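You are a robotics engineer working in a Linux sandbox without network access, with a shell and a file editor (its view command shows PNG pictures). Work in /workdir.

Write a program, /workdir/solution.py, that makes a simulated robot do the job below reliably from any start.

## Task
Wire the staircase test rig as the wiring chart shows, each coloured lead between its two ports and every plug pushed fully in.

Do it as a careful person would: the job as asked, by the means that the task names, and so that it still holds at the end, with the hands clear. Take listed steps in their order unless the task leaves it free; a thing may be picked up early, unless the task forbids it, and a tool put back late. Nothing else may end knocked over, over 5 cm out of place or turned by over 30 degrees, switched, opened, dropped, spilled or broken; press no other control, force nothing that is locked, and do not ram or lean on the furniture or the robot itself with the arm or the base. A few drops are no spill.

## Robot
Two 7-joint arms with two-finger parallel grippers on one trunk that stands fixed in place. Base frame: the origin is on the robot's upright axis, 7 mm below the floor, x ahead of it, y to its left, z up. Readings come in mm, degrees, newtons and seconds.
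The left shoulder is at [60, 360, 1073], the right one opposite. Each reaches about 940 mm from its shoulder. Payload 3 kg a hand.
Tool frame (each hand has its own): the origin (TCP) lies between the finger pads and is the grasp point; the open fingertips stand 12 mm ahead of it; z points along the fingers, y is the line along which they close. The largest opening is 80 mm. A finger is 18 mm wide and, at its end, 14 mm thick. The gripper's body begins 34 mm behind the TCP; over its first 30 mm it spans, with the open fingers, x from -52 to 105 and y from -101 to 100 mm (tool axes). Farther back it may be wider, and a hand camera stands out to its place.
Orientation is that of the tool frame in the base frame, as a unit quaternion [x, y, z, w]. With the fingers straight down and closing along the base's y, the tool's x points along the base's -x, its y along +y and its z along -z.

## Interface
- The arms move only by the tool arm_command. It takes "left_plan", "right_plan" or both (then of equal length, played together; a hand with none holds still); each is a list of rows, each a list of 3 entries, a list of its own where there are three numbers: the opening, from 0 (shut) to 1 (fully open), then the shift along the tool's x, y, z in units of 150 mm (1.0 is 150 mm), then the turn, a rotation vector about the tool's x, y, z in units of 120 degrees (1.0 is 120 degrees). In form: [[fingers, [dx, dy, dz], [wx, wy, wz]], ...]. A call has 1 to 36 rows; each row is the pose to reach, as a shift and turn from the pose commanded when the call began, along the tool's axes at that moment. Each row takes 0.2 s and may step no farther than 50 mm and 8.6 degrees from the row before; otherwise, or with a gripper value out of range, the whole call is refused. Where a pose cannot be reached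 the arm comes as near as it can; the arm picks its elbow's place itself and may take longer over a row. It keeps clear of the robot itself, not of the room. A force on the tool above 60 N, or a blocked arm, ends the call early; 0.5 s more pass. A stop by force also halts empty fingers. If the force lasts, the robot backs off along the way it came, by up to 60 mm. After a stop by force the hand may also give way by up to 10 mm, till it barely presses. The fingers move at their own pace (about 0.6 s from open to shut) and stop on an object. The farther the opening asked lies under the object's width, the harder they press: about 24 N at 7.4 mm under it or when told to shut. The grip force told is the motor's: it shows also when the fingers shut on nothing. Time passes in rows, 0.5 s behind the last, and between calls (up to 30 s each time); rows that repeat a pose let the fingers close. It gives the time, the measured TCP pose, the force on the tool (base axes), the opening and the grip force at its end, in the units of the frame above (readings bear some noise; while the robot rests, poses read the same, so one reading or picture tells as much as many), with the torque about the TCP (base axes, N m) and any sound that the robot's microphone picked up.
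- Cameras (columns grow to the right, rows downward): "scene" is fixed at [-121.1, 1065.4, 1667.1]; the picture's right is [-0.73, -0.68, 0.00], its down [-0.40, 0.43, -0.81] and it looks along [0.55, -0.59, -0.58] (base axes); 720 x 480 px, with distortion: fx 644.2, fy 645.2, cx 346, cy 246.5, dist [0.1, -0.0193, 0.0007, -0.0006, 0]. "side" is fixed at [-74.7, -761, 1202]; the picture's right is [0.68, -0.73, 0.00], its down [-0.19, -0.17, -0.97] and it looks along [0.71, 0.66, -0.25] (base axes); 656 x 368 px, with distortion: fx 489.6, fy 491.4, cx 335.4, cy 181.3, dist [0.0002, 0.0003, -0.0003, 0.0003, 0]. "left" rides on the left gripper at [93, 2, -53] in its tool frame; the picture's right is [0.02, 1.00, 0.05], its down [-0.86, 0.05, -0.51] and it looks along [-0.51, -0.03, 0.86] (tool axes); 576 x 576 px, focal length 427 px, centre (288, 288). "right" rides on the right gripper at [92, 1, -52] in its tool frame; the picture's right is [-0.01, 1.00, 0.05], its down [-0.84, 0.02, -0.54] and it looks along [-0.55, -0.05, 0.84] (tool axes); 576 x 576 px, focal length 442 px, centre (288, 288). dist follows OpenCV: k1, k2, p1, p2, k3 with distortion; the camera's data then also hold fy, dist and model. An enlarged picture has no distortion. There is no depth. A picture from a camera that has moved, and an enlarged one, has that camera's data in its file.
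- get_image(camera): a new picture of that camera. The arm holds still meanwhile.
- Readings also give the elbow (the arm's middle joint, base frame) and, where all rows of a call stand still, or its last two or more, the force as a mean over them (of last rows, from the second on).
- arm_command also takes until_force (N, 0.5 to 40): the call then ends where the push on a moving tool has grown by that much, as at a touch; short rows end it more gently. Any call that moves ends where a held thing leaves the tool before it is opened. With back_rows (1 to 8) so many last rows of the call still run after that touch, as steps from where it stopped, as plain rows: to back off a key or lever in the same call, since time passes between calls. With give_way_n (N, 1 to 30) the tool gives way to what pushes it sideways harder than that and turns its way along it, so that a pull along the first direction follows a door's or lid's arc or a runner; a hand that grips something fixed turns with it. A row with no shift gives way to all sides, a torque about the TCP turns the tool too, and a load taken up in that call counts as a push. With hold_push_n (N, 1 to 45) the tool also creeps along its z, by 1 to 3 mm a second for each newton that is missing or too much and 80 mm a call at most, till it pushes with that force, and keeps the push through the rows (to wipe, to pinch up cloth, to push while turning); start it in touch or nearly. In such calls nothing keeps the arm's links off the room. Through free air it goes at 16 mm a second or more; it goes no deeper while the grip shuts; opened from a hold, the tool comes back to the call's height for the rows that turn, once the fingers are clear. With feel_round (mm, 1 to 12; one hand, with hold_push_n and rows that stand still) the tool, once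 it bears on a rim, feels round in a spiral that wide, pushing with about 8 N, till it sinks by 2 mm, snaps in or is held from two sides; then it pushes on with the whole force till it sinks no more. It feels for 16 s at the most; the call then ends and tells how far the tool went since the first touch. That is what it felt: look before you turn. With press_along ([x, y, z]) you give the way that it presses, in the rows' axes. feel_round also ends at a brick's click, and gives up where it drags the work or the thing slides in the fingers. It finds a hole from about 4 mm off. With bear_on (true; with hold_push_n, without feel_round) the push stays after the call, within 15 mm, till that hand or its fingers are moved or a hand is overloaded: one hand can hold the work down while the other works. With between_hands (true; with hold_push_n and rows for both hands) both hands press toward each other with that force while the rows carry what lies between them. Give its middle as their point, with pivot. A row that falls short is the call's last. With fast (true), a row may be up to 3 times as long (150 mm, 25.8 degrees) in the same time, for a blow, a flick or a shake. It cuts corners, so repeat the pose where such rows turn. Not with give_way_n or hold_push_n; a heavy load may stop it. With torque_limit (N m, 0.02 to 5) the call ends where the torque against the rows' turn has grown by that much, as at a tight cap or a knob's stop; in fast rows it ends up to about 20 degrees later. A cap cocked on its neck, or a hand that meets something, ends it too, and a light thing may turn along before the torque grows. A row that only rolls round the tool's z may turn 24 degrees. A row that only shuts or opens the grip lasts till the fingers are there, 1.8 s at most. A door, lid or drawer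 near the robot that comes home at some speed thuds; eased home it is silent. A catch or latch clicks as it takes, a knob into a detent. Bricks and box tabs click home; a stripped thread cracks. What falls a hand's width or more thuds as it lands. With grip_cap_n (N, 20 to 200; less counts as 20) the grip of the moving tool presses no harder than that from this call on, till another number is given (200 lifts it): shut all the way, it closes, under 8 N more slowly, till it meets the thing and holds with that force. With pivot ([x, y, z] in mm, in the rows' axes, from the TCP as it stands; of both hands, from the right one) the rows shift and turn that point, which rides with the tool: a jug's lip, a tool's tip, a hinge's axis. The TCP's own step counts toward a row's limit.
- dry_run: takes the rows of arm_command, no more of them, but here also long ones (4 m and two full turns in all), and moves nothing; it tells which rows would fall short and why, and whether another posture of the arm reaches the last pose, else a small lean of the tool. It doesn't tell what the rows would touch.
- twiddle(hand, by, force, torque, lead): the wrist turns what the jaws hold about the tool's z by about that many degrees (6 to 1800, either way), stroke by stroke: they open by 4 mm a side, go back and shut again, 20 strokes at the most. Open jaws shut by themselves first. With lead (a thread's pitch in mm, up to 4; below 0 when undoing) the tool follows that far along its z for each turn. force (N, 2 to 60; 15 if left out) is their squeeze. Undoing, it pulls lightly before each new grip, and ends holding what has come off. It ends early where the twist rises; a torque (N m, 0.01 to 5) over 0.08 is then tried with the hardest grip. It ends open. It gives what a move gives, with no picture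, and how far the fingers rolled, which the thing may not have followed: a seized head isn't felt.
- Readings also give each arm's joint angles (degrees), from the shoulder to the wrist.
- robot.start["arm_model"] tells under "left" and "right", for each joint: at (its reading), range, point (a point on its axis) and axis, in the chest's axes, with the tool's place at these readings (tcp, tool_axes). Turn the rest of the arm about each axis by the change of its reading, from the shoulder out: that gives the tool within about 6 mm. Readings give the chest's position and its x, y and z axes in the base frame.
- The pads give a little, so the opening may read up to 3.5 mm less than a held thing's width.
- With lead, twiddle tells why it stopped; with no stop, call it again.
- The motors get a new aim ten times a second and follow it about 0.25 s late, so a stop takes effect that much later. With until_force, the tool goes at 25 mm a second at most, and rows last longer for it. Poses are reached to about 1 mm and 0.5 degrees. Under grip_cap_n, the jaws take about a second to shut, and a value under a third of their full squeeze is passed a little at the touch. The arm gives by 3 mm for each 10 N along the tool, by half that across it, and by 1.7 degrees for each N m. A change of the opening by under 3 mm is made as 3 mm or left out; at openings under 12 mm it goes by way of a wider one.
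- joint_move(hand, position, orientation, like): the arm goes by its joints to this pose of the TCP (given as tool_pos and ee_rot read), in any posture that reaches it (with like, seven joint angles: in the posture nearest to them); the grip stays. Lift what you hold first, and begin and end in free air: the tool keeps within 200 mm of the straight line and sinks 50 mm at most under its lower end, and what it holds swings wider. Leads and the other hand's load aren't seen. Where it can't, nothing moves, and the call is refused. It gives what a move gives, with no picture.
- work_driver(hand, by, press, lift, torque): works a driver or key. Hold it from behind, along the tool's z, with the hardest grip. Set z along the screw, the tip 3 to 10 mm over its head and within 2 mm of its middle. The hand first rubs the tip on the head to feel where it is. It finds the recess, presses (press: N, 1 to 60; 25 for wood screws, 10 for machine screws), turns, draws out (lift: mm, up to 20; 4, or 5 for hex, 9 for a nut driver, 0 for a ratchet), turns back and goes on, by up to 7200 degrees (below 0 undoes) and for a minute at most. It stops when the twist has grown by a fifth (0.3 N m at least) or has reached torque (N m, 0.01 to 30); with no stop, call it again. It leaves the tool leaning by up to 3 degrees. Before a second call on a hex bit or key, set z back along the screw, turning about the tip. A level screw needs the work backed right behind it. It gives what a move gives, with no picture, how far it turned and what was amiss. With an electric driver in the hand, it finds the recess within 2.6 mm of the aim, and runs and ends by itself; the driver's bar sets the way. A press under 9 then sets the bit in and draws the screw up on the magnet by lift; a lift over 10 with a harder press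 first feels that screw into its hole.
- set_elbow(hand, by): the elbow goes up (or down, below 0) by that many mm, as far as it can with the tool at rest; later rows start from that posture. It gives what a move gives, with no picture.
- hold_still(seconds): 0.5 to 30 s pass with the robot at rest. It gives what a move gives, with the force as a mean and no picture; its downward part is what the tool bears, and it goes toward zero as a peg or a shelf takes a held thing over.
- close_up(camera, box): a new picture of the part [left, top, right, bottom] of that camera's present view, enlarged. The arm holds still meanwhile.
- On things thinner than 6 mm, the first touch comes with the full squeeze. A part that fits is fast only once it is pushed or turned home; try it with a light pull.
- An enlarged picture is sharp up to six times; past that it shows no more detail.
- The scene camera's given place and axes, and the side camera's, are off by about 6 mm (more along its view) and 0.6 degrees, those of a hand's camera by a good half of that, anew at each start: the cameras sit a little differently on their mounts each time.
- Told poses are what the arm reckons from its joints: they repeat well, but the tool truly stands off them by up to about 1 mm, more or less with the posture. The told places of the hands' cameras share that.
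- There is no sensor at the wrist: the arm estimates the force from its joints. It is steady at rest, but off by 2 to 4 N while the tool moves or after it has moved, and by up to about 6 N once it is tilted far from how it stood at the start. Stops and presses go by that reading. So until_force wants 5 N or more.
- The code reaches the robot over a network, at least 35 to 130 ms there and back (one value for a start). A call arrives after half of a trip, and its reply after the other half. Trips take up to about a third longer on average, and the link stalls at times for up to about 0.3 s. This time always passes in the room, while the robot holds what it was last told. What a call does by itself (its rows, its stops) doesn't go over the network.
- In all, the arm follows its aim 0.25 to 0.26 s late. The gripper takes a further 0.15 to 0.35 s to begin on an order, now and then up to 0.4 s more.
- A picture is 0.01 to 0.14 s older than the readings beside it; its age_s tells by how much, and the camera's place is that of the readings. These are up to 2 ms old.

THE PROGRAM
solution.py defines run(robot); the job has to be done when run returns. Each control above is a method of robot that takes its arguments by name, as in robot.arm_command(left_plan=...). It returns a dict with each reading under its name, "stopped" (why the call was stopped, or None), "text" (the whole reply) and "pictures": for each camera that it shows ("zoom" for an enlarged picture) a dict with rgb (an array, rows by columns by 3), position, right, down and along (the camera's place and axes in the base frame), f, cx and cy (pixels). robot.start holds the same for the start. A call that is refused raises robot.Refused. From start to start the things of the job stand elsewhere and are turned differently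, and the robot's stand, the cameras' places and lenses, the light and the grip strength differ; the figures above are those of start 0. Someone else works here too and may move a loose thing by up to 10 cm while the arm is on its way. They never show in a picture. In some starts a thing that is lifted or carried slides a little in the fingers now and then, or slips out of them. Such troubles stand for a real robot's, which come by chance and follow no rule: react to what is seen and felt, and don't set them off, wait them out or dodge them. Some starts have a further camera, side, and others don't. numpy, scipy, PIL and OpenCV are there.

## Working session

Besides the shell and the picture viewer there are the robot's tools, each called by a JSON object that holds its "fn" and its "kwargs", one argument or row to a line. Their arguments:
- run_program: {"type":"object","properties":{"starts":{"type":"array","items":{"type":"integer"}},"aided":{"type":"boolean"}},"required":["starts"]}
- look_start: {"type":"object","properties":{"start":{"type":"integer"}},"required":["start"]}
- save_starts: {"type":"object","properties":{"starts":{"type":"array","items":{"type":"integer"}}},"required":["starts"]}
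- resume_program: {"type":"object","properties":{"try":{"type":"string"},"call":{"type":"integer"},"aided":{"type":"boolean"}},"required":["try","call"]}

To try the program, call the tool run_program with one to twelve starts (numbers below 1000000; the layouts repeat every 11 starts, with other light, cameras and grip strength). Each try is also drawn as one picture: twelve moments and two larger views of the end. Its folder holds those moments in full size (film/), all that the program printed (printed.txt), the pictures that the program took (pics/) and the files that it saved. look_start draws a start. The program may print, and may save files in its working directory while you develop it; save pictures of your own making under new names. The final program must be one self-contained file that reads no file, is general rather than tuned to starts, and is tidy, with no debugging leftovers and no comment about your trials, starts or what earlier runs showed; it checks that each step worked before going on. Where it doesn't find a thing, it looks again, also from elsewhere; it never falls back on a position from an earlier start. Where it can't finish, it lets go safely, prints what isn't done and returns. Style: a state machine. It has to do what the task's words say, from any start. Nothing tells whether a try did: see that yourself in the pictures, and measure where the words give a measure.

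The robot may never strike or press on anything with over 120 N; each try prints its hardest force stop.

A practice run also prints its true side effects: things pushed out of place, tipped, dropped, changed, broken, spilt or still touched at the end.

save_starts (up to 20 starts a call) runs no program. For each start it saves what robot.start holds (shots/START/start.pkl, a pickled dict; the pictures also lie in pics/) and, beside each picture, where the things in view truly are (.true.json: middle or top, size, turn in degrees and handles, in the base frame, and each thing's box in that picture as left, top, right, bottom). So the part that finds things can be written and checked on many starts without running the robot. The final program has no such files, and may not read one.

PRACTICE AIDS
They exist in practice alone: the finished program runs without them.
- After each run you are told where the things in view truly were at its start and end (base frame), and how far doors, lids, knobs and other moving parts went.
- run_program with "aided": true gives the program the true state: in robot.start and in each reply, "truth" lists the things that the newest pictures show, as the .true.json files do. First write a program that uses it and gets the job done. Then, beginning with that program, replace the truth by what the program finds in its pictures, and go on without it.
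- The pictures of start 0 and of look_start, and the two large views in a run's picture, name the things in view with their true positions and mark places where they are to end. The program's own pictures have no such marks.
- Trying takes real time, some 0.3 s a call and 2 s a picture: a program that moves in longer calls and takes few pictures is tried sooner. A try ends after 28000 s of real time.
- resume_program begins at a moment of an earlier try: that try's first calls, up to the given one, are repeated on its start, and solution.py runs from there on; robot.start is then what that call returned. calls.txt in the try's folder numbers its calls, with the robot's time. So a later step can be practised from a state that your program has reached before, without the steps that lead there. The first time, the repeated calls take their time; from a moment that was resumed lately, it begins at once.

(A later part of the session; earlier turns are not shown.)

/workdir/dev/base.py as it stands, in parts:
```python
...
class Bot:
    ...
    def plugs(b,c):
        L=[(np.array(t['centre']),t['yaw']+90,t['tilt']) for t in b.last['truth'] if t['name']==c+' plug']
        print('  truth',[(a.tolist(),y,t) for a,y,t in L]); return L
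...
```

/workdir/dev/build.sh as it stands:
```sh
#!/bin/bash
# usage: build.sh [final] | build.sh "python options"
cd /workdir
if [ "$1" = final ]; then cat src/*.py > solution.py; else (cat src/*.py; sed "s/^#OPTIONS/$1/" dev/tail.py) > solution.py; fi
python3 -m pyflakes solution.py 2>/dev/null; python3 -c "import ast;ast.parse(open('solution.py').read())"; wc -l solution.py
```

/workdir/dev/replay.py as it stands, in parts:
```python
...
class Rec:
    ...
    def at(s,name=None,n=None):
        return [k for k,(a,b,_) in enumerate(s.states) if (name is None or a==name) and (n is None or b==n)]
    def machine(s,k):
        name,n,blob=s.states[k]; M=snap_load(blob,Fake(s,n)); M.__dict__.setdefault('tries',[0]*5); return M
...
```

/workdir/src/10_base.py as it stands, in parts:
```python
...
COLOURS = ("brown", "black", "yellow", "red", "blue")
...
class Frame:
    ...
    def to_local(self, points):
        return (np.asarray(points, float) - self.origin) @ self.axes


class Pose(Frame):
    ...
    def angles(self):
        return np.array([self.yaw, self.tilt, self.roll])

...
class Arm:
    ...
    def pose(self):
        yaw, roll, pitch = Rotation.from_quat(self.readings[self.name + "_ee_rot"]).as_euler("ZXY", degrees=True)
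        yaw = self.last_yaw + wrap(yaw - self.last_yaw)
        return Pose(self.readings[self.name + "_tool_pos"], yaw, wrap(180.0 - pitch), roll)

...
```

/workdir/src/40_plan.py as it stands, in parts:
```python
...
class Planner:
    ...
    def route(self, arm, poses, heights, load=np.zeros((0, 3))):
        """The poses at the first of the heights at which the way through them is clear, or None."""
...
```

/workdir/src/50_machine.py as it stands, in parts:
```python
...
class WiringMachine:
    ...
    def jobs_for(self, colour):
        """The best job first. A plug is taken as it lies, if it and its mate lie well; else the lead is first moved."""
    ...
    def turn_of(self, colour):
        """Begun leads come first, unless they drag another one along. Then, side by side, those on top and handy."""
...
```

```bash
cd /workdir && cat dev/tail.py dev/ed.py dev/log.py tmp/t13.py tmp/t9.py; ls; ls tries 2>/dev/null | tail -30
```

```text
import pickle, io, zlib, time, traceback, base64

def snap_dump(M):
    class P(pickle.Pickler):
        def persistent_id(s, o):
            if isinstance(o, type) and globals().get(o.__name__) is o and o.__module__ == Frame.__module__: return ('cls', o.__name__)
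            if o is M.robot: return ('robot',)
            if isinstance(o, np.ndarray) and o.size > 200000 and not (M.map is not None and o is M.map.cells): return ('big', o.shape)
    f = io.BytesIO(); P(f).dump(M.__dict__); return zlib.compress(f.getvalue())

def snap_load(blob, robot):
    class U(pickle.Unpickler):
        def persistent_load(s, p):
            return globals()[p[1]] if p[0] == 'cls' else robot if p[0] == 'robot' else np.zeros(p[1], np.uint8)
    M = Traced.__new__(Traced); M.__dict__.update(U(io.BytesIO(zlib.decompress(blob))).load())
    if M.map is not None:
        old = dict(M.map.__dict__); M.map.__init__(old['rig'], old.get('chart_row') or [M.rig.spot(330, 170), M.rig.spot(300, -130)]); M.map.cells, M.map.plugs = old['cells'], old['plugs']; M.map.tops = M.map.heights(M.seated); M.map.room = M.map.room_for(None)
    for a in M.arms.values(): a.__dict__.setdefault('port_offset', np.zeros(2)); a.__dict__.setdefault('heard_snap', False)
    M.__dict__.setdefault('was_sent_on', False)
    return M

class Recorder:
    def __init__(s, robot):
        s.robot, s.start, s.Refused, s.n = robot, robot.start, robot.Refused, 0
        s.f = open('record.pkl', 'wb')
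    def put(s, *item):
        pickle.dump(item, s.f); s.f.flush()
    def __getattr__(s, name):
        def call(**kw):
            s.n += 1
            try: rep = getattr(s.robot, name)(**kw)
            except s.Refused as e:
                s.put('call', name, kw, str(e)); raise
            r = dict(rep); r['pictures'] = {k: dict(v, rgb=cv2.imencode('.png', v['rgb'])[1]) for k, v in (rep.get('pictures') or {}).items()}
            s.put('call', name, kw, r)
            return rep
        return call

class Traced(WiringMachine):
    def go(M, state):
        while state:
            name = state.__name__; R = M.arm.readings
            if hasattr(M.robot, 'put'): M.robot.put('state', name, M.robot.n, snap_dump(M))
            info = ''
            if name in ('approach', 'touch_down'): info = f"{COLOURS[M.job.colour]} {'cord' if not M.job.plug else 'plug' if M.job.width else 'NUDGE'} {M.job.arm.name} {M.rig.to_local(M.job.pose.origin)[:2].round()} {M.job.pose.angles[:2].round()} op {M.job.opening:.0f}" + (f" -> {M.rig.to_local(M.job.route[-1].origin)[:2].round()} {M.job.route[-1].yaw:.0f}" if M.job.route else '')
            if name in ('insert',): info = f"port {M.port} tilt {M.hold.tilt:.1f} place {M.hold.place.round(1)}"
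            if name == 'check_seat' and not M.arm.heard_snap: print('NO SNAP')
            if name in ('push',): info = f"depth {M.depth():.1f} off {(M.rig.axes.T @ (M.arm.pose.origin - M.at_port(0).origin))[1:].round(1)}"
            print(f"[{M.robot.n} {R['clock']:.0f}s] {name} {info}")
            try: state = state()
            except (Trouble, M.robot.Refused) as trouble:
                print(f"  TROUBLE {name}: {trouble} | {R.get('stopped')}")
                state = M.after_trouble(state)
            if M.troubles > DEV_TROUBLES or R['clock'] > DEV_CLOCK: print('DEV STOP'); break
    def carry_to(M, goal):
        M.carries = getattr(M, 'carries', 0) + 1
        rng = np.random.default_rng(int(M.rig.origin.sum() * 1000)); when = rng.choice(np.arange(1, 12), 3, replace=False)[:DEV_DROPS]; frac = rng.uniform(0.1, 1.2, 20)[M.carries % 20]
        if M.carries in when:
            route = M.planner.carry_route(M.arm, M.hold, goal); way = M.arm.path(route, 10.0, 7.0)
            M.creep(*way[:int(len(way) * frac) + 1], force=10.0); M.arm.set_fingers(30.0); M.arm.set_fingers(0.0)
            print('DEVDROP', M.rig.to_local(M.arm.pose.origin).round(), M.arm.opening); raise Trouble('dropped')
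        WiringMachine.carry_to(M, goal)
    def gap_at(M, *a):
        gap = WiringMachine.gap_at(M, *a); print('   gap', a[1], gap if gap is None else round(gap, 2)); return gap

DEV_TROUBLES, DEV_CLOCK, RESUME, DEV_DROPS = 8, 2500, None, 0
#OPTIONS

def run(robot):
    robot = Recorder(robot); t = time.time()
    try:
        if RESUME:
            M = snap_load(base64.b64decode(RESUME[2]), robot); robot.n = RESUME[1]; M.arm.readings.update({k: v for k, v in robot.start.items() if k != 'pictures'}); M.go(getattr(M, RESUME[0]))
        else:
            M = Traced(robot); M.go(M.locate_rig)
    except Exception:
        traceback.print_exc(file=__import__('sys').stdout)
    print('real', round(time.time() - t)); print(' ' * 3000)
B='/workdir/src/10_base.py'; G='/workdir/src/20_rig.py'; C='/workdir/src/25_chart.py'; S='/workdir/src/30_see.py'; P='/workdir/src/40_plan.py'; M='/workdir/src/50_machine.py'; T='/workdir/dev/tail.py'
def sub(f,a,b):
    s=open(f).read(); assert s.count(a)==1,(f,s.count(a),a); open(f,'w').write(s.replace(a,b))
def between(f,a,b,new):
    s=open(f).read(); i=s.index(a); j=s.index(b,i) if b else len(s); open(f,'w').write(s[:i]+new+s[j:])
import sys,re
for d in sys.argv[1:]:
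    out=[]
    for l in open(f'/workdir/runs/{d}/printed.txt'):
        l=re.sub(r' +',' ',l.strip()).replace('[ ','[').replace('. ',' ').replace('.]',']')
        m=re.match(r'\[(\d+) (\d+)s\] (\w+) ?(.*)',l)
        if not l: continue
        if not m:
            out.append(' '+(l.replace('gap ','g') if l.startswith('gap') else re.sub(r'stopped in row (\d+) \(\w+ hand\): ',r'r\1 ',l).replace('the force on the tool changed by as much as was asked','force').split('; the commanded')[0][:150])); continue
        n,t,name,info=m.groups()
        if name=='approach': out.append(f"\n{n} "+info.replace(' left',' L').replace(' right',' R').replace(' 18]',']').replace('op ','o'))
        elif name in('grip','touch_down') and info: out[-1]=out[-1].split(' ')[0]+'G '+info.replace(' left',' L').replace(' right',' R').replace(' 18]',']').replace('op ','o')
        elif name=='insert': out.append(' P'+info.split()[1]+'t'+info.split()[3].split('.')[0])
        elif name in('aim','set_down','finish','inspect'): out.append(f' {name}@{n}')
        elif name not in('choose','check_seat','grip','survey','carry','calibrate','locate_rig','read_chart','drag','recover','report','push','nudge'): out.append(f' {name}@{n} {info}')
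    print('==',d,re.sub(r' aim@\d+ P',' P',''.join(out)).replace(' plug L',' pL').replace(' plug R',' pR').replace(' cord ',' c').replace(' o26','').replace('\n','; '))
exec(open('/workdir/dev/replay.py').read())
def show(M,j): return j and f"{COLOURS[j.colour]} {'cord' if not j.plug else 'plug' if j.width else 'NUDGE'} {j.arm.name[0]} {M.rig.to_local(j.pose.origin)[:2].round()} {j.pose.angles[:2].round()}"+(f" -> {(M.rig.to_local(j.route[-1].origin)+[0,0,29]).round()} {j.route[-1].yaw:.0f}" if j.route else '')
for a in sys.argv[1:]:
    run,n=a.split(':'); R=Rec(run); k=max(k for k in R.at('choose') if R.states[k][1]<=int(n)); M=R.machine(k)
    t=time.time(); cs=sorted([c for c in range(5) if M.map.plugs[c]],key=M.turn_of)
    print(a,[COLOURS[c] for c in cs],' | '.join(show(M,j) for j in M.jobs_for(cs[0])),round(time.time()-t,1))
exec(open('/workdir/dev/replay.py').read())
for a in sys.argv[1:]:
    run,lo,hi=a.split(':'); R=Rec(run); M=R.machine(max(k for k,s in enumerate(R.states) if s[1]<=max(int(lo),35)))
    for i in range(int(lo),min(int(hi),len(R.calls))):
        n,kw,r=R.calls[i]
        if n not in('arm_command','joint_move','set_elbow'): continue
        h='left' if 'left_plan' in kw or kw.get('hand')=='left' else 'right'
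        if isinstance(r,str): print(i,r[:200]); continue
        A=M.arms[h]; A.readings.update(r); extra=r['text'].split('chest axes')[-1].split('\n',1)[-1][:160] if not r['stopped'] else r['stopped'][8:70]
        print(i,h[0],(M.rig.to_local(A.pose.origin)+[0,0,29]).round().astype(int).tolist(),A.pose.angles.round().astype(int).tolist(),'F',A.force.round().astype(int).tolist(),A.opening,np.round(r[h+'_joint angles']).astype(int).tolist(),extra if not extra.startswith(': [[') else '')
dev
pics
runs
shots
solution.py
src
start0
tmp
```

```bash
cd /workdir && ls runs | tail -50; cat dev/replay.py; cat dev/maps.py dev/pics.py; cat tmp/first.py; python3 dev/log.py 013_start35 014_start35 014_start37
```

```text
007_start1
007_start2
007_start4
007_start9
008_start1
009_start0
009_start1
009_start2
009_start4
010_start11
010_start13
010_start14
010_start16
010_start17
010_start19
011_start11
011_start12
011_start13
011_start15
011_start16
011_start19
012_start25
012_start26
012_start27
012_start28
012_start29
012_start30
012_start31
012_start32
013_start33
013_start34
013_start35
013_start36
013_start37
013_start38
013_start39
013_start40
013_start41
013_start42
013_start43
013_start48
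014_start26
014_start34
014_start35
014_start37
014_start38
014_start42
015_start42
016_start42
017_start42
exec(open('/workdir/dev/data.py').read())
exec(open('/workdir/dev/tail.py').read())
np.set_printoptions(precision=2,suppress=True,linewidth=200)
class Done(Exception): pass
class Rec:
    def __init__(s,run):
        s.run=run; s.calls=[]; s.states=[]
        with open(f'/workdir/runs/{run}/record.pkl','rb') as f:
            while True:
                try: it=pickle.load(f)
                except Exception: break
                (s.calls if it[0]=='call' else s.states).append(it[1:])
    def reply(s,i):
        r=s.calls[i][2]
        if isinstance(r,str): return r
        r=dict(r); r['pictures']={k:dict(v,rgb=cv2.imdecode(v['rgb'],1)) for k,v in r['pictures'].items()}; return r
    def at(s,name=None,n=None):
        return [k for k,(a,b,_) in enumerate(s.states) if (name is None or a==name) and (n is None or b==n)]
    def machine(s,k):
        name,n,blob=s.states[k]; M=snap_load(blob,Fake(s,n)); M.__dict__.setdefault('tries',[0]*5); return M
    def pics(s,lo=0,hi=10**9):
        return [i for i,c in enumerate(s.calls) if lo<=i<hi and c[0] in('get_image','close_up') and not isinstance(c[2],str)]
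    def img(s,i):
        c=s.calls[i]; return s.reply(i)['pictures']['zoom' if c[0]=='close_up' else c[1]['camera']]['rgb'][...,::-1].copy()
class Fake:
    class Refused(Exception): pass
    def __init__(s,rec,n): s.rec,s.n=rec,n
    def __getattr__(s,name):
        if name.startswith('__') or name=='put': raise AttributeError
        def call(**kw):
            k=s.n
            if name in('get_image','close_up'):
                while k<len(s.rec.calls) and s.rec.calls[k][0] not in('get_image','close_up'): k+=1
            elif k<len(s.rec.calls) and s.rec.calls[k][0]!=name and name=='arm_command': return s.rec.reply(k-1)
            if k>=len(s.rec.calls) or s.rec.calls[k][0]!=name: raise Done(name)
            s.n=k+1; r=s.rec.reply(k)
            if isinstance(r,str): raise s.Refused(r)
            return r
        return call
def tile(ims,cols,w=None,out='/workdir/tmp/m.png',labels=None):
    L=[]
    for k,im in enumerate(ims):
        if w: im=cv2.resize(im,(w,int(w*im.shape[0]/im.shape[1])),interpolation=cv2.INTER_AREA)
        im=np.ascontiguousarray(im)
        if labels: cv2.putText(im,str(labels[k]),(3,12),0,0.42,(0,255,255),1)
        L.append(im)
    h=max(i.shape[0] for i in L); W=max(i.shape[1] for i in L)
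    L=[np.pad(i,((0,h-i.shape[0]),(0,W-i.shape[1]),(0,0))) for i in L]
    while len(L)%cols: L.append(L[0]*0)
    cv2.imwrite(out,np.vstack([np.hstack(L[i:i+cols]) for i in range(0,len(L),cols)]))
def draw_fit(pic,plug,solids,hidden=None,im=None,col=(0,255,0)):
    im=pic.rgb[...,::-1].copy() if im is None else im
    if hidden is not None: cv2.drawContours(im,cv2.findContours(hidden.astype(np.uint8),1,2)[0],-1,(255,0,255),1)
    for p in plug_outline(pic,plug,solids)[0]: cv2.circle(im,tuple(p.round().astype(int).tolist()),1,col,-1)
    return im
FITS=[]; _fit=fit_plug
def fit_plug(picture,likeness,hidden,plug,scale,*a,**k):
    r=_fit(picture,likeness,hidden,plug,scale,*a,**k); FITS.append((picture,likeness,hidden,plug,plug_solids(scale,0),r)); del FITS[:-12]; return r
exec(open('/workdir/dev/replay.py').read())
# usage: maps.py cols run:lo:hi ... : the map and the plan at each approach
ims=[];lab=[]
for a in sys.argv[2:]:
    run,lo,hi,*name=a.split(':'); R=Rec(run)
    for k in R.at(name[0] if name else 'approach'):
        if not int(lo)<=R.states[k][1]<int(hi): continue
        M=R.machine(k); im=draw_map(M.map); j=M.job
        if not name: draw_job(im,M.map,j); c=int(np.clip(M.map.index(j.pose.origin)[1],240,1400)); im=im[20:420,c-240:c+240]
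        ims.append(im); lab.append(f'{run[4:]} {R.states[k][1]}')
tile(ims,int(sys.argv[1]),1920//int(sys.argv[1]) if int(sys.argv[1])>1 else 1200,labels=lab)
exec(open('/workdir/dev/replay.py').read())
# usage: pics.py cols width run:lo:hi ...
ims=[];lab=[]
for a in sys.argv[3:]:
    run,lo,hi=a.split(':'); R=Rec(run)
    for i in R.pics(int(lo),int(hi)): ims.append(R.img(i)); lab.append(f'{run} {i}')
tile(ims,int(sys.argv[1]),int(sys.argv[2]),labels=lab)
exec(open('/workdir/dev/replay.py').read())
ims=[];lab=[]
for run in sys.argv[1:]:
    R=Rec(run); k=R.at('choose')[0]; M=R.machine(k); im=draw_map(M.map); out=[]
    left=list(range(5))
    while left:
        c=min(left,key=M.turn_of); left.remove(c); t=time.time(); j=next(M.jobs_for(c),None)
        out.append(f"{COLOURS[c]} {time.time()-t:.1f}s "+(f"{'plug' if j.plug else 'cord'} {j.pose.angles[:2].round()} o{j.opening:.0f}" if j else 'NONE'))
        if j: draw_job(im,M.map,j)
        M.map.cells[grown(M.map.cells==c,1)&((M.map.cells==c)|(M.map.cells==BLACK)&(BLACK not in left))]=FREE; M.map.plugs[c]=[]; M.seated|=set(M.wiring[c]); M.map.tops=M.map.heights(M.seated); M.map.room=M.map.room_for(None)
    print(run,' | '.join(out))
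    ims.append(im[:, 100:1560]); lab.append(run)
tile(ims,2,960,labels=lab)
== 013_start35 ; 45G black pL [20 463] [-27] P0t17; 73G black pL [14 460] [43 0] -> [-136 283] 73; 89G black pR [-139 282] [71] P5t17; 120G brown cL [-147 381] [47 0] o18 -> [-225 540] 31; 137G brown pL [-141 385] [-57] P2t18; 165G brown pL [-92 407] [67] P3t18; 195G yellow cL [-21 408] [64 0] o18 -> [-135 450] 64; 211G yellow pL [13 363] [-25] P1t18; 239G yellow pL [24 403] [37 0] -> [-87 319] 47; 255G yellow pR [-92 317] [45] P6t19; 292G blue pR [123 -342] [-43] aim@302 aim@307 P9t18; 330G blue pR [89 -371] [-43] P4t17; 360G red cR [-101 -158] [46 25] o18 -> [-225 -360] 112; 376G red pR [-67 -301] [19] P8t18; 404G red pR [-117 -211] [-90 13] o31 P7t11 inspect@427 g5 -0.2 g6 -0.2 g7 -0.6 g8 -0.4 g9 -1.0 g0 0.2 g1 0.6 g2 0.4 g3 0.4 g4 -0.0 finish@433 All leads are in. real 1084
== 014_start35 ; 45G black pL [20 464] [-27] DEVDROP [-82 191 31] 0.0 TROUBLE carry: dropped | None; 65G black cL [-146 360] [-94 0] -> [-195 630] -140; 83G black pL [-56 523] [-53] P0t18; 114G black pL [-154 429] [21 0] o23 -> [-132 342] -116; 132G black pR [-143 348] [75] P5t21; 170G brown pL [-108 475] [-77] P2t18; 203G brown cL [-168 381] [-69 0] o9 -> [-144 320] -106; 221G brown pR [-145 365] [75] P3t18; 253G yellow cL [-22 409] [59 0] o18 -> [-105 450] 57; 272G yellow pL [39 358] [-29] P1t18; 301G yellow pL [44 389] [33 0] -> [-87 319] 47; 319G yellow pR [-91 318] [47] P6t19; 352G blue pR [123 -342] [-41] P9t17; 384G blue pR [97 -353] [-55 13] TROUBLE carry: there is no clear way for the plug | None; 402G blue pR [98 -351] [-53] DEVDROP [-84 -231 46] 0.0 TROUBLE carry: dropped | None; 421G blue pR [-118 -334] [-69] P4t18 TROUBLE choose: no loose plug is in view and within reach | None TROUBLE choose: no loose plug is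 in view and within reach | None TROUBLE choose: no loose plug is in view and within reach | None TROUBLE choose: no loose plug is in view and within reach | None TROUBLE choose: no loose plug is in view and within reach | None TROUBLE choose: no loose plug is in view and within reach | None TROUBLE choose: no loose plug is in view and within reach | None TROUBLE choose: no loose plug is in view and within reach | None DEV STOP real 1285
== 014_start37 ; 45G black pL [-3 518] [-1] P0t17; 77G yellow pL [89 364] [-7] P1t18; 109G black pR [-82 330] [67] o19 DEVDROP [-83 142 32] 0.0 TROUBLE carry: dropped | None; 129G yellow pL [54 371] [31 0] -> [-133 342] 66; 148G yellow pR [-132 342] [57] P6t17; 187G black cL [-85 157] [-33 25] o13 -> [-111 286] 45 TROUBLE drag: the hand met something, or lost what it held | r7 the held thing left the tool; 204 black cR [-97 136] [-49 25] -> [-137 302] 46; 207G black cL [-104 149] [-45 25] o18 -> [-128 305] 57 TROUBLE touch_down: a finger came down on something | r5 force; 222G black cL [-103 145] [-57 25] o18 -> [-129 306] 51 TROUBLE grip: the fingers closed to 0.0 mm | None; 239 black cR [-91 141] [127 -40] o18 -> [-129 302] 231; 242 black cL [-98 161] [-52 25] o18 -> [-128 305] 55; 247G black cL [-71 147] [-32 25] -> [-136 291] 75 TROUBLE touch_down: the hand met something, or lost what it held | r12 force; 260G brown cL [-69 262] [-84 25] o18 -> [-225 390] -112; 278G brown pL [-63 307] [-25] P2t17; 309G brown pL [-63 329] [45] DEVDROP [-82 277 33] 0.0 TROUBLE carry: dropped | None; 328G brown pR [-67 283] [-1] o38 P3t18; 360G blue cR [-110 -327] [83 0] o18 -> [-225 -360] 90; 378G red cR [-50 -379] [97 0] -> [-135 -540] 119; 396G blue pR [-64 -300] [1] P9t18; 427G blue pR [-35 -352] [-23] P4t18; 459G red pR [-25 -397] [37] P8t18; 490G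 red pR [-49 -385] [-61] P7t15; 521 black cL [-79 174] [-34 25] -> [-129 306] 78; 526G black cL [-82 157] [-223 -40] -> [-119 280] -128 TROUBLE grip: the fingers closed to 0.0 mm | None; 543G black cL [-90 192] [-48 25] -> [-112 288] 23 TROUBLE drag: the hand met something, or lost what it held | r7 force; 562G black cR [-74 197] [-24 25] -> [-123 303] 96 TROUBLE drag: the hand met something, or lost what it held | r6 force; 582 black cR [-77 211] [-12 0] o18 -> [-131 296] 90; 584G black cL [-69 190] [-18 0] -> [-117 289] 54 TROUBLE grip: the fingers closed to 0.0 mm | None; 602 black cL [-97 180] [-29 0] -> [-157 266] 19; 604 black cL [-163 158] [-149 0] o13 -> [-110 224] -160; 606G black cL [-87 183] [-16 0] -> [-127 296] 30 TROUBLE grip: the fingers closed to 0.0 mm | None DEV STOP real 1395
```

```bash
cd /workdir && python3 dev/pics.py 4 480 013_start35:288:296 013_start35:326:333 013_start35:355:364 014_start35:348:356 014_start35:380:388 014_start35:416:424 014_start35:440:456
```

```text
(no output)
```

View /workdir/tmp/m.png

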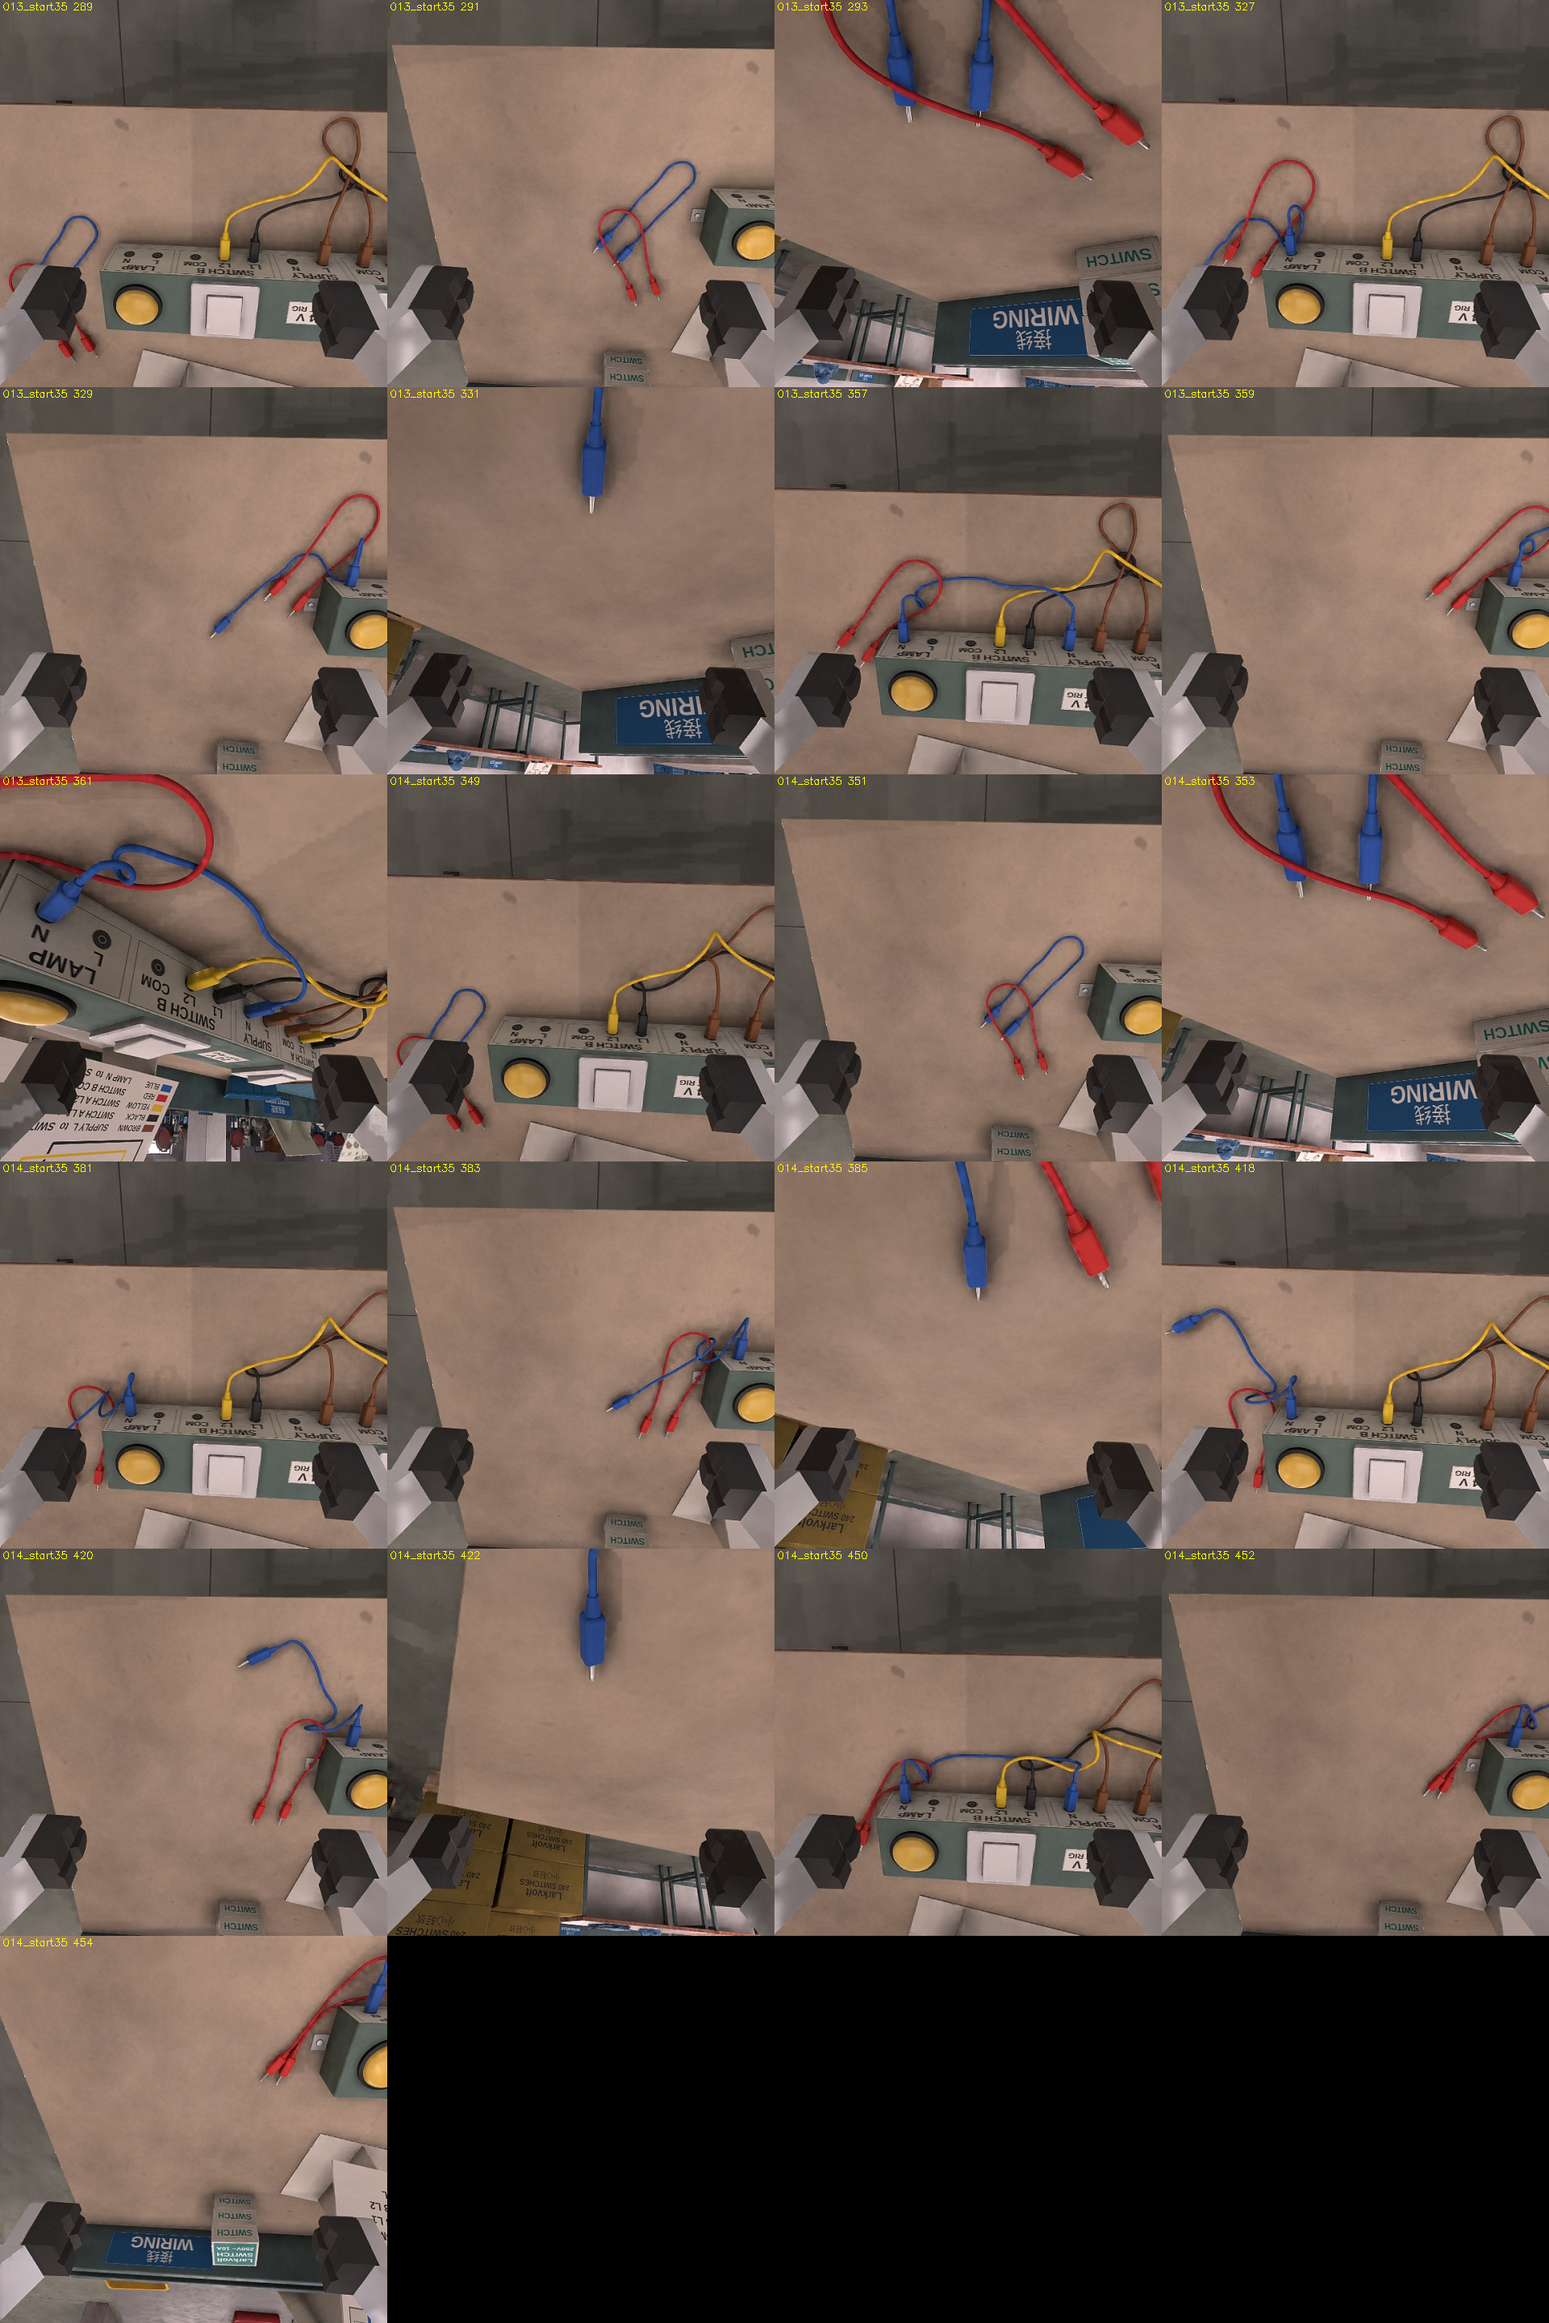

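```bash
cd /workdir && dev/build.sh "DEV_CLOCK=2400; DEV_TROUBLES=10" && cat dev/data.py | head -40; cat > tmp/t14.py <<'E'
exec(open('/workdir/dev/replay.py').read())
def show(M,j): return j and f"{COLOURS[j.colour]} {'cord' if not j.plug else 'plug' if j.width else 'NUDGE'} {j.arm.name[0]} {M.rig.to_local(j.pose.origin)[:2].round()} {j.pose.angles[:2].round()}"+(f" -> {(M.rig.to_local(j.route[-1].origin)+[0,0,29]).round()} {j.route[-1].yaw:.0f}" if j.route else '')
for a in sys.argv[1:]:
    run,n=a.split(':'); R=Rec(run); k=max(k for k in R.at('choose') if R.states[k][1]<=int(n)); M=R.machine(k)
    cs=sorted([c for c in range(5) if M.map.plugs[c]],key=M.turn_of)
    for c in cs:
        t=time.time()
        print(a,COLOURS[c],[x if not isinstance(x,(float,np.floating)) else round(x) for x in M.turn_of(c)],[(M.rig.to_local(p.origin)[:2].round().tolist(),round(p.bearing)) for p in M.map.plugs[c]],' | '.join(show(M,j) for j in M.jobs_for(c)),round(time.time()-t,1))
E
python3 tmp/t14.py 014_start35:352 014_start35:460 014_start37:77
```

```text
1613 solution.py
import pickle,glob,json,sys,os
sys.path.insert(0,'/workdir')
exec(''.join(open(f).read() for f in sorted(glob.glob('/workdir/src/*.py'))))
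def survey(run,name,hand=None):
    o=pickle.load(open(f'{run}/out.pkl','rb')); hand=hand or ('right' if name.startswith('right') else 'left')
    d=dict(o[name],rgb=cv2.imread(f'{run}/{name}.png')[...,::-1].copy())
    return Picture(d,o[hand]['mount']),Rig(*o[hand]['rig']),o
PAL=np.array([[30,80,150],[0,0,0],[0,220,240],[0,0,255],[255,80,0],[225,225,225],[150,110,150],[110,110,110]],np.uint8)
def draw_map(m,traces=True):
    im=PAL[m.cells].copy()
    P=lambda X: np.column_stack(m.index(np.atleast_2d(X))[::-1]).astype(np.int32)
    for c,pl in m.plugs.items():
        for p in pl:
            a,b=P(p.to_base([[-15,0,0],[25,0,0]])); cv2.arrowedLine(im,tuple(a.tolist()),tuple(b.tolist()),(0,160,0),1)
            if traces:
                for q in P(m.trace(c,p,160)): im[q[1],q[0]]=(0,255,0)
    return im
class FakeArm:
    def __init__(s,state,h):
        s.pose=Frame(state[h+'_tool_pos'],Rotation.from_quat(state[h+'_ee_rot']).as_matrix()); s.opening=state[h+'_opening']
    fingers=Arm.fingers

def draw_job(im,m,j):
    P=lambda X: np.column_stack(m.index(np.atleast_2d(X))[::-1]).astype(np.int32)
    cv2.polylines(im,[cv2.convexHull(P(j.pose.to_base(HAND)))],True,(200,0,200),1)
    for s in (1,-1): cv2.polylines(im,[cv2.convexHull(P(j.pose.to_base(box((-9,9),(s*j.opening/2,s*(j.opening/2+14)),[12]))))],True,(200,0,200),1)
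    if j.route: cv2.arrowedLine(im,tuple(P(j.pose.origin)[0].tolist()),tuple(P(j.route[-1].origin)[0].tolist()),(200,0,200),1)
014_start35:352 blue [0, False, True, np.True_, np.False_, False, 115] [([139.0, -354.0], -41), ([115.0, -390.0], -41)] blue plug r [ 122. -342.] [-41.  18.] | blue plug r [  97. -380.] [-11.  18.] | blue plug r [ 125. -344.] [-41.   0.] -> [  26. -422.   27.] -83 | blue plug r [ 101. -380.] [-16.   0.] -> [  52. -440.   27.] -40 | blue cord r [ -37. -262.] [43. 25.] -> [-225. -360.   30.] 78 1.0
014_start35:352 red [0, False, True, np.True_, np.False_, True, 211] [([227.0, -320.0], 15), ([211.0, -279.0], 15)] red cord r [  53. -377.] [118.   0.] -> [-105. -510.   27.] 126 | red plug r [ 192. -288.] [30. 18.] | red plug r [ 191. -289.] [40. 25.] -> [ 105. -498.   30.] -49 | red plug r [ 207. -329.] [15. 25.] -> [ 109. -476.   30.] -68 1.3
014_start35:460 red [0, False, True, np.True_, np.False_, True, 96] [([96.0, -296.0], -41), ([99.0, -275.0], -23)]  0.4
014_start37:77 yellow [0, False, True, np.False_, np.False_, False, 109] [([109.0, 365.0], -7), ([111.0, 408.0], -9)] yellow plug l [ 89. 366.] [-7. 18.] | yellow plug l [ 90. 410.] [-9. 18.] | yellow plug l [ 87. 366.] [-7. 25.] -> [ 76. 487.  31.] 18 | yellow plug l [ 89. 410.] [-9. 25.] -> [ 77. 447.  31.] 17 | yellow cord l [-81. 398.] [ 78. -40.] -> [-225.  600.   31.] 46 1.2
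014_start37:77 brown [0, False, True, np.False_, np.False_, True, 122] [([130.0, 273.0], 5), ([122.0, 317.0], 5)] brown cord l [-69. 268.] [-88.  25.] -> [-225.  390.   31.] -114 0.6
014_start37:77 blue [0, False, True, np.True_, np.False_, True, 87] [([87.0, -303.0], -5), ([88.0, -348.0], -7)] blue cord r [-109. -332.] [-88.   0.] -> [-225. -360.   27.] -83 | blue cord r [  15. -306.] [25. 25.] -> [  -8. -403.   30.] -11 | blue cord r [  36. -348.] [2. 0.] -> [   9. -415.   27.] -32 1.0
014_start37:77 red [0, False, True, np.True_, np.False_, True, 226] [([226.0, -279.0], 11), ([236.0, -320.0], 9)] red cord r [  76. -380.] [-19.   0.] -> [ -75. -510.   27.] -13 | red cord r [ 137. -297.] [-14.   0.] -> [  89. -429.   27.] -100 | red plug r [ 212. -323.] [164. -40.] -> [ 109. -494.   30.] 81 1.2
014_start37:77 black [0, np.True_, False, np.False_, np.False_, False, -24] [([-24.0, 446.0], 35)] black cord l [-63. 411.] [14.  0.] -> [-124.  309.   28.] 36 | black cord l [-116.  346.] [47.  0.] -> [-131.    6.   28.] 47 | black NUDGE l [-42. 443.] [35.  0.] -> [-65. 471.  25.] 35 0.3
```

```bash
cd /workdir && python3 tmp/first.py 013_start33 013_start34 013_start35 013_start36 013_start37 013_start38 013_start39 013_start40 013_start41 013_start42 013_start43 2>&1 | cut -c1-330
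```

```text
013_start33 black 0.0s plug [-25.  18.] o26 | brown 0.5s cord [77.  0.] o18 | yellow 0.6s cord [ 98. -40.] o23 | blue 0.0s plug [-5. 18.] o26 | red 0.5s cord [106.   0.] o18
013_start34 black 0.0s plug [-7. 18.] o26 | yellow 0.2s cord [16. 25.] o13 | brown 0.6s cord [-130.    0.] o18 | red 0.5s cord [89. 25.] o18 | blue 0.7s cord [84.  0.] o18
013_start35 black 0.0s plug [-25.  18.] o26 | brown 0.5s cord [46.  0.] o18 | yellow 0.6s cord [-122.    0.] o18 | blue 0.0s plug [-41.  18.] o26 | red 0.7s cord [104.   0.] o18
013_start36 black 0.0s plug [-33.  18.] o26 | brown 0.4s cord [-56.  25.] o18 | yellow 0.8s cord [92.  0.] o18 | red 0.5s cord [-75.   0.] o18 | blue 0.7s cord [-76.   0.] o18
013_start37 black 0.0s plug [-1. 18.] o26 | yellow 0.0s plug [-7. 18.] o26 | brown 0.6s cord [-87.  25.] o18 | blue 0.5s cord [83.  0.] o18 | red 0.7s cord [108.   0.] o18
013_start38 black 0.2s cord [32.  0.] o15 | brown 0.5s cord [81.  0.] o18 | yellow 0.7s cord [79.  0.] o18 | blue 0.0s plug [19. 18.] o26 | red 0.3s cord [-77. -40.] o23
013_start39 black 0.0s plug [-5. 18.] o26 | brown 0.4s cord [-70.   0.] o18 | yellow 0.0s plug [25. 18.] o26 | red 0.3s cord [61.  0.] o18 | blue 0.7s cord [-108.    0.] o18
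013_start40 black 0.0s plug [-7. 18.] o26 | yellow 0.0s plug [ 5. 18.] o23 | brown 0.4s cord [-88.   0.] o18 | blue 0.0s plug [-17.  18.] o26 | red 0.3s cord [95. 25.] o18
013_start41 yellow 0.0s plug [ 7. 18.] o26 | brown 0.5s cord [-96.  25.] o18 | black 0.6s cord [-78.   0.] o18 | blue 0.0s plug [-21.  18.] o26 | red 0.7s cord [126.   0.] o18
013_start42 yellow 0.7s cord [-66.   0.] o18 | brown 0.6s cord [63.  0.] o18 | black 0.6s cord [78.  0.] o18 | red 0.4s cord [-93.   0.] o18 | blue 0.6s cord [-67.   0.] o18
013_start43 yellow 0.0s plug [ 9. 18.] o23 | black 0.0s plug [ 1. 18.] o26 | brown 0.6s cord [77.  0.] o18 | blue 0.0s plug [17. 18.] o26 | red 0.5s cord [78. 25.] o18
```

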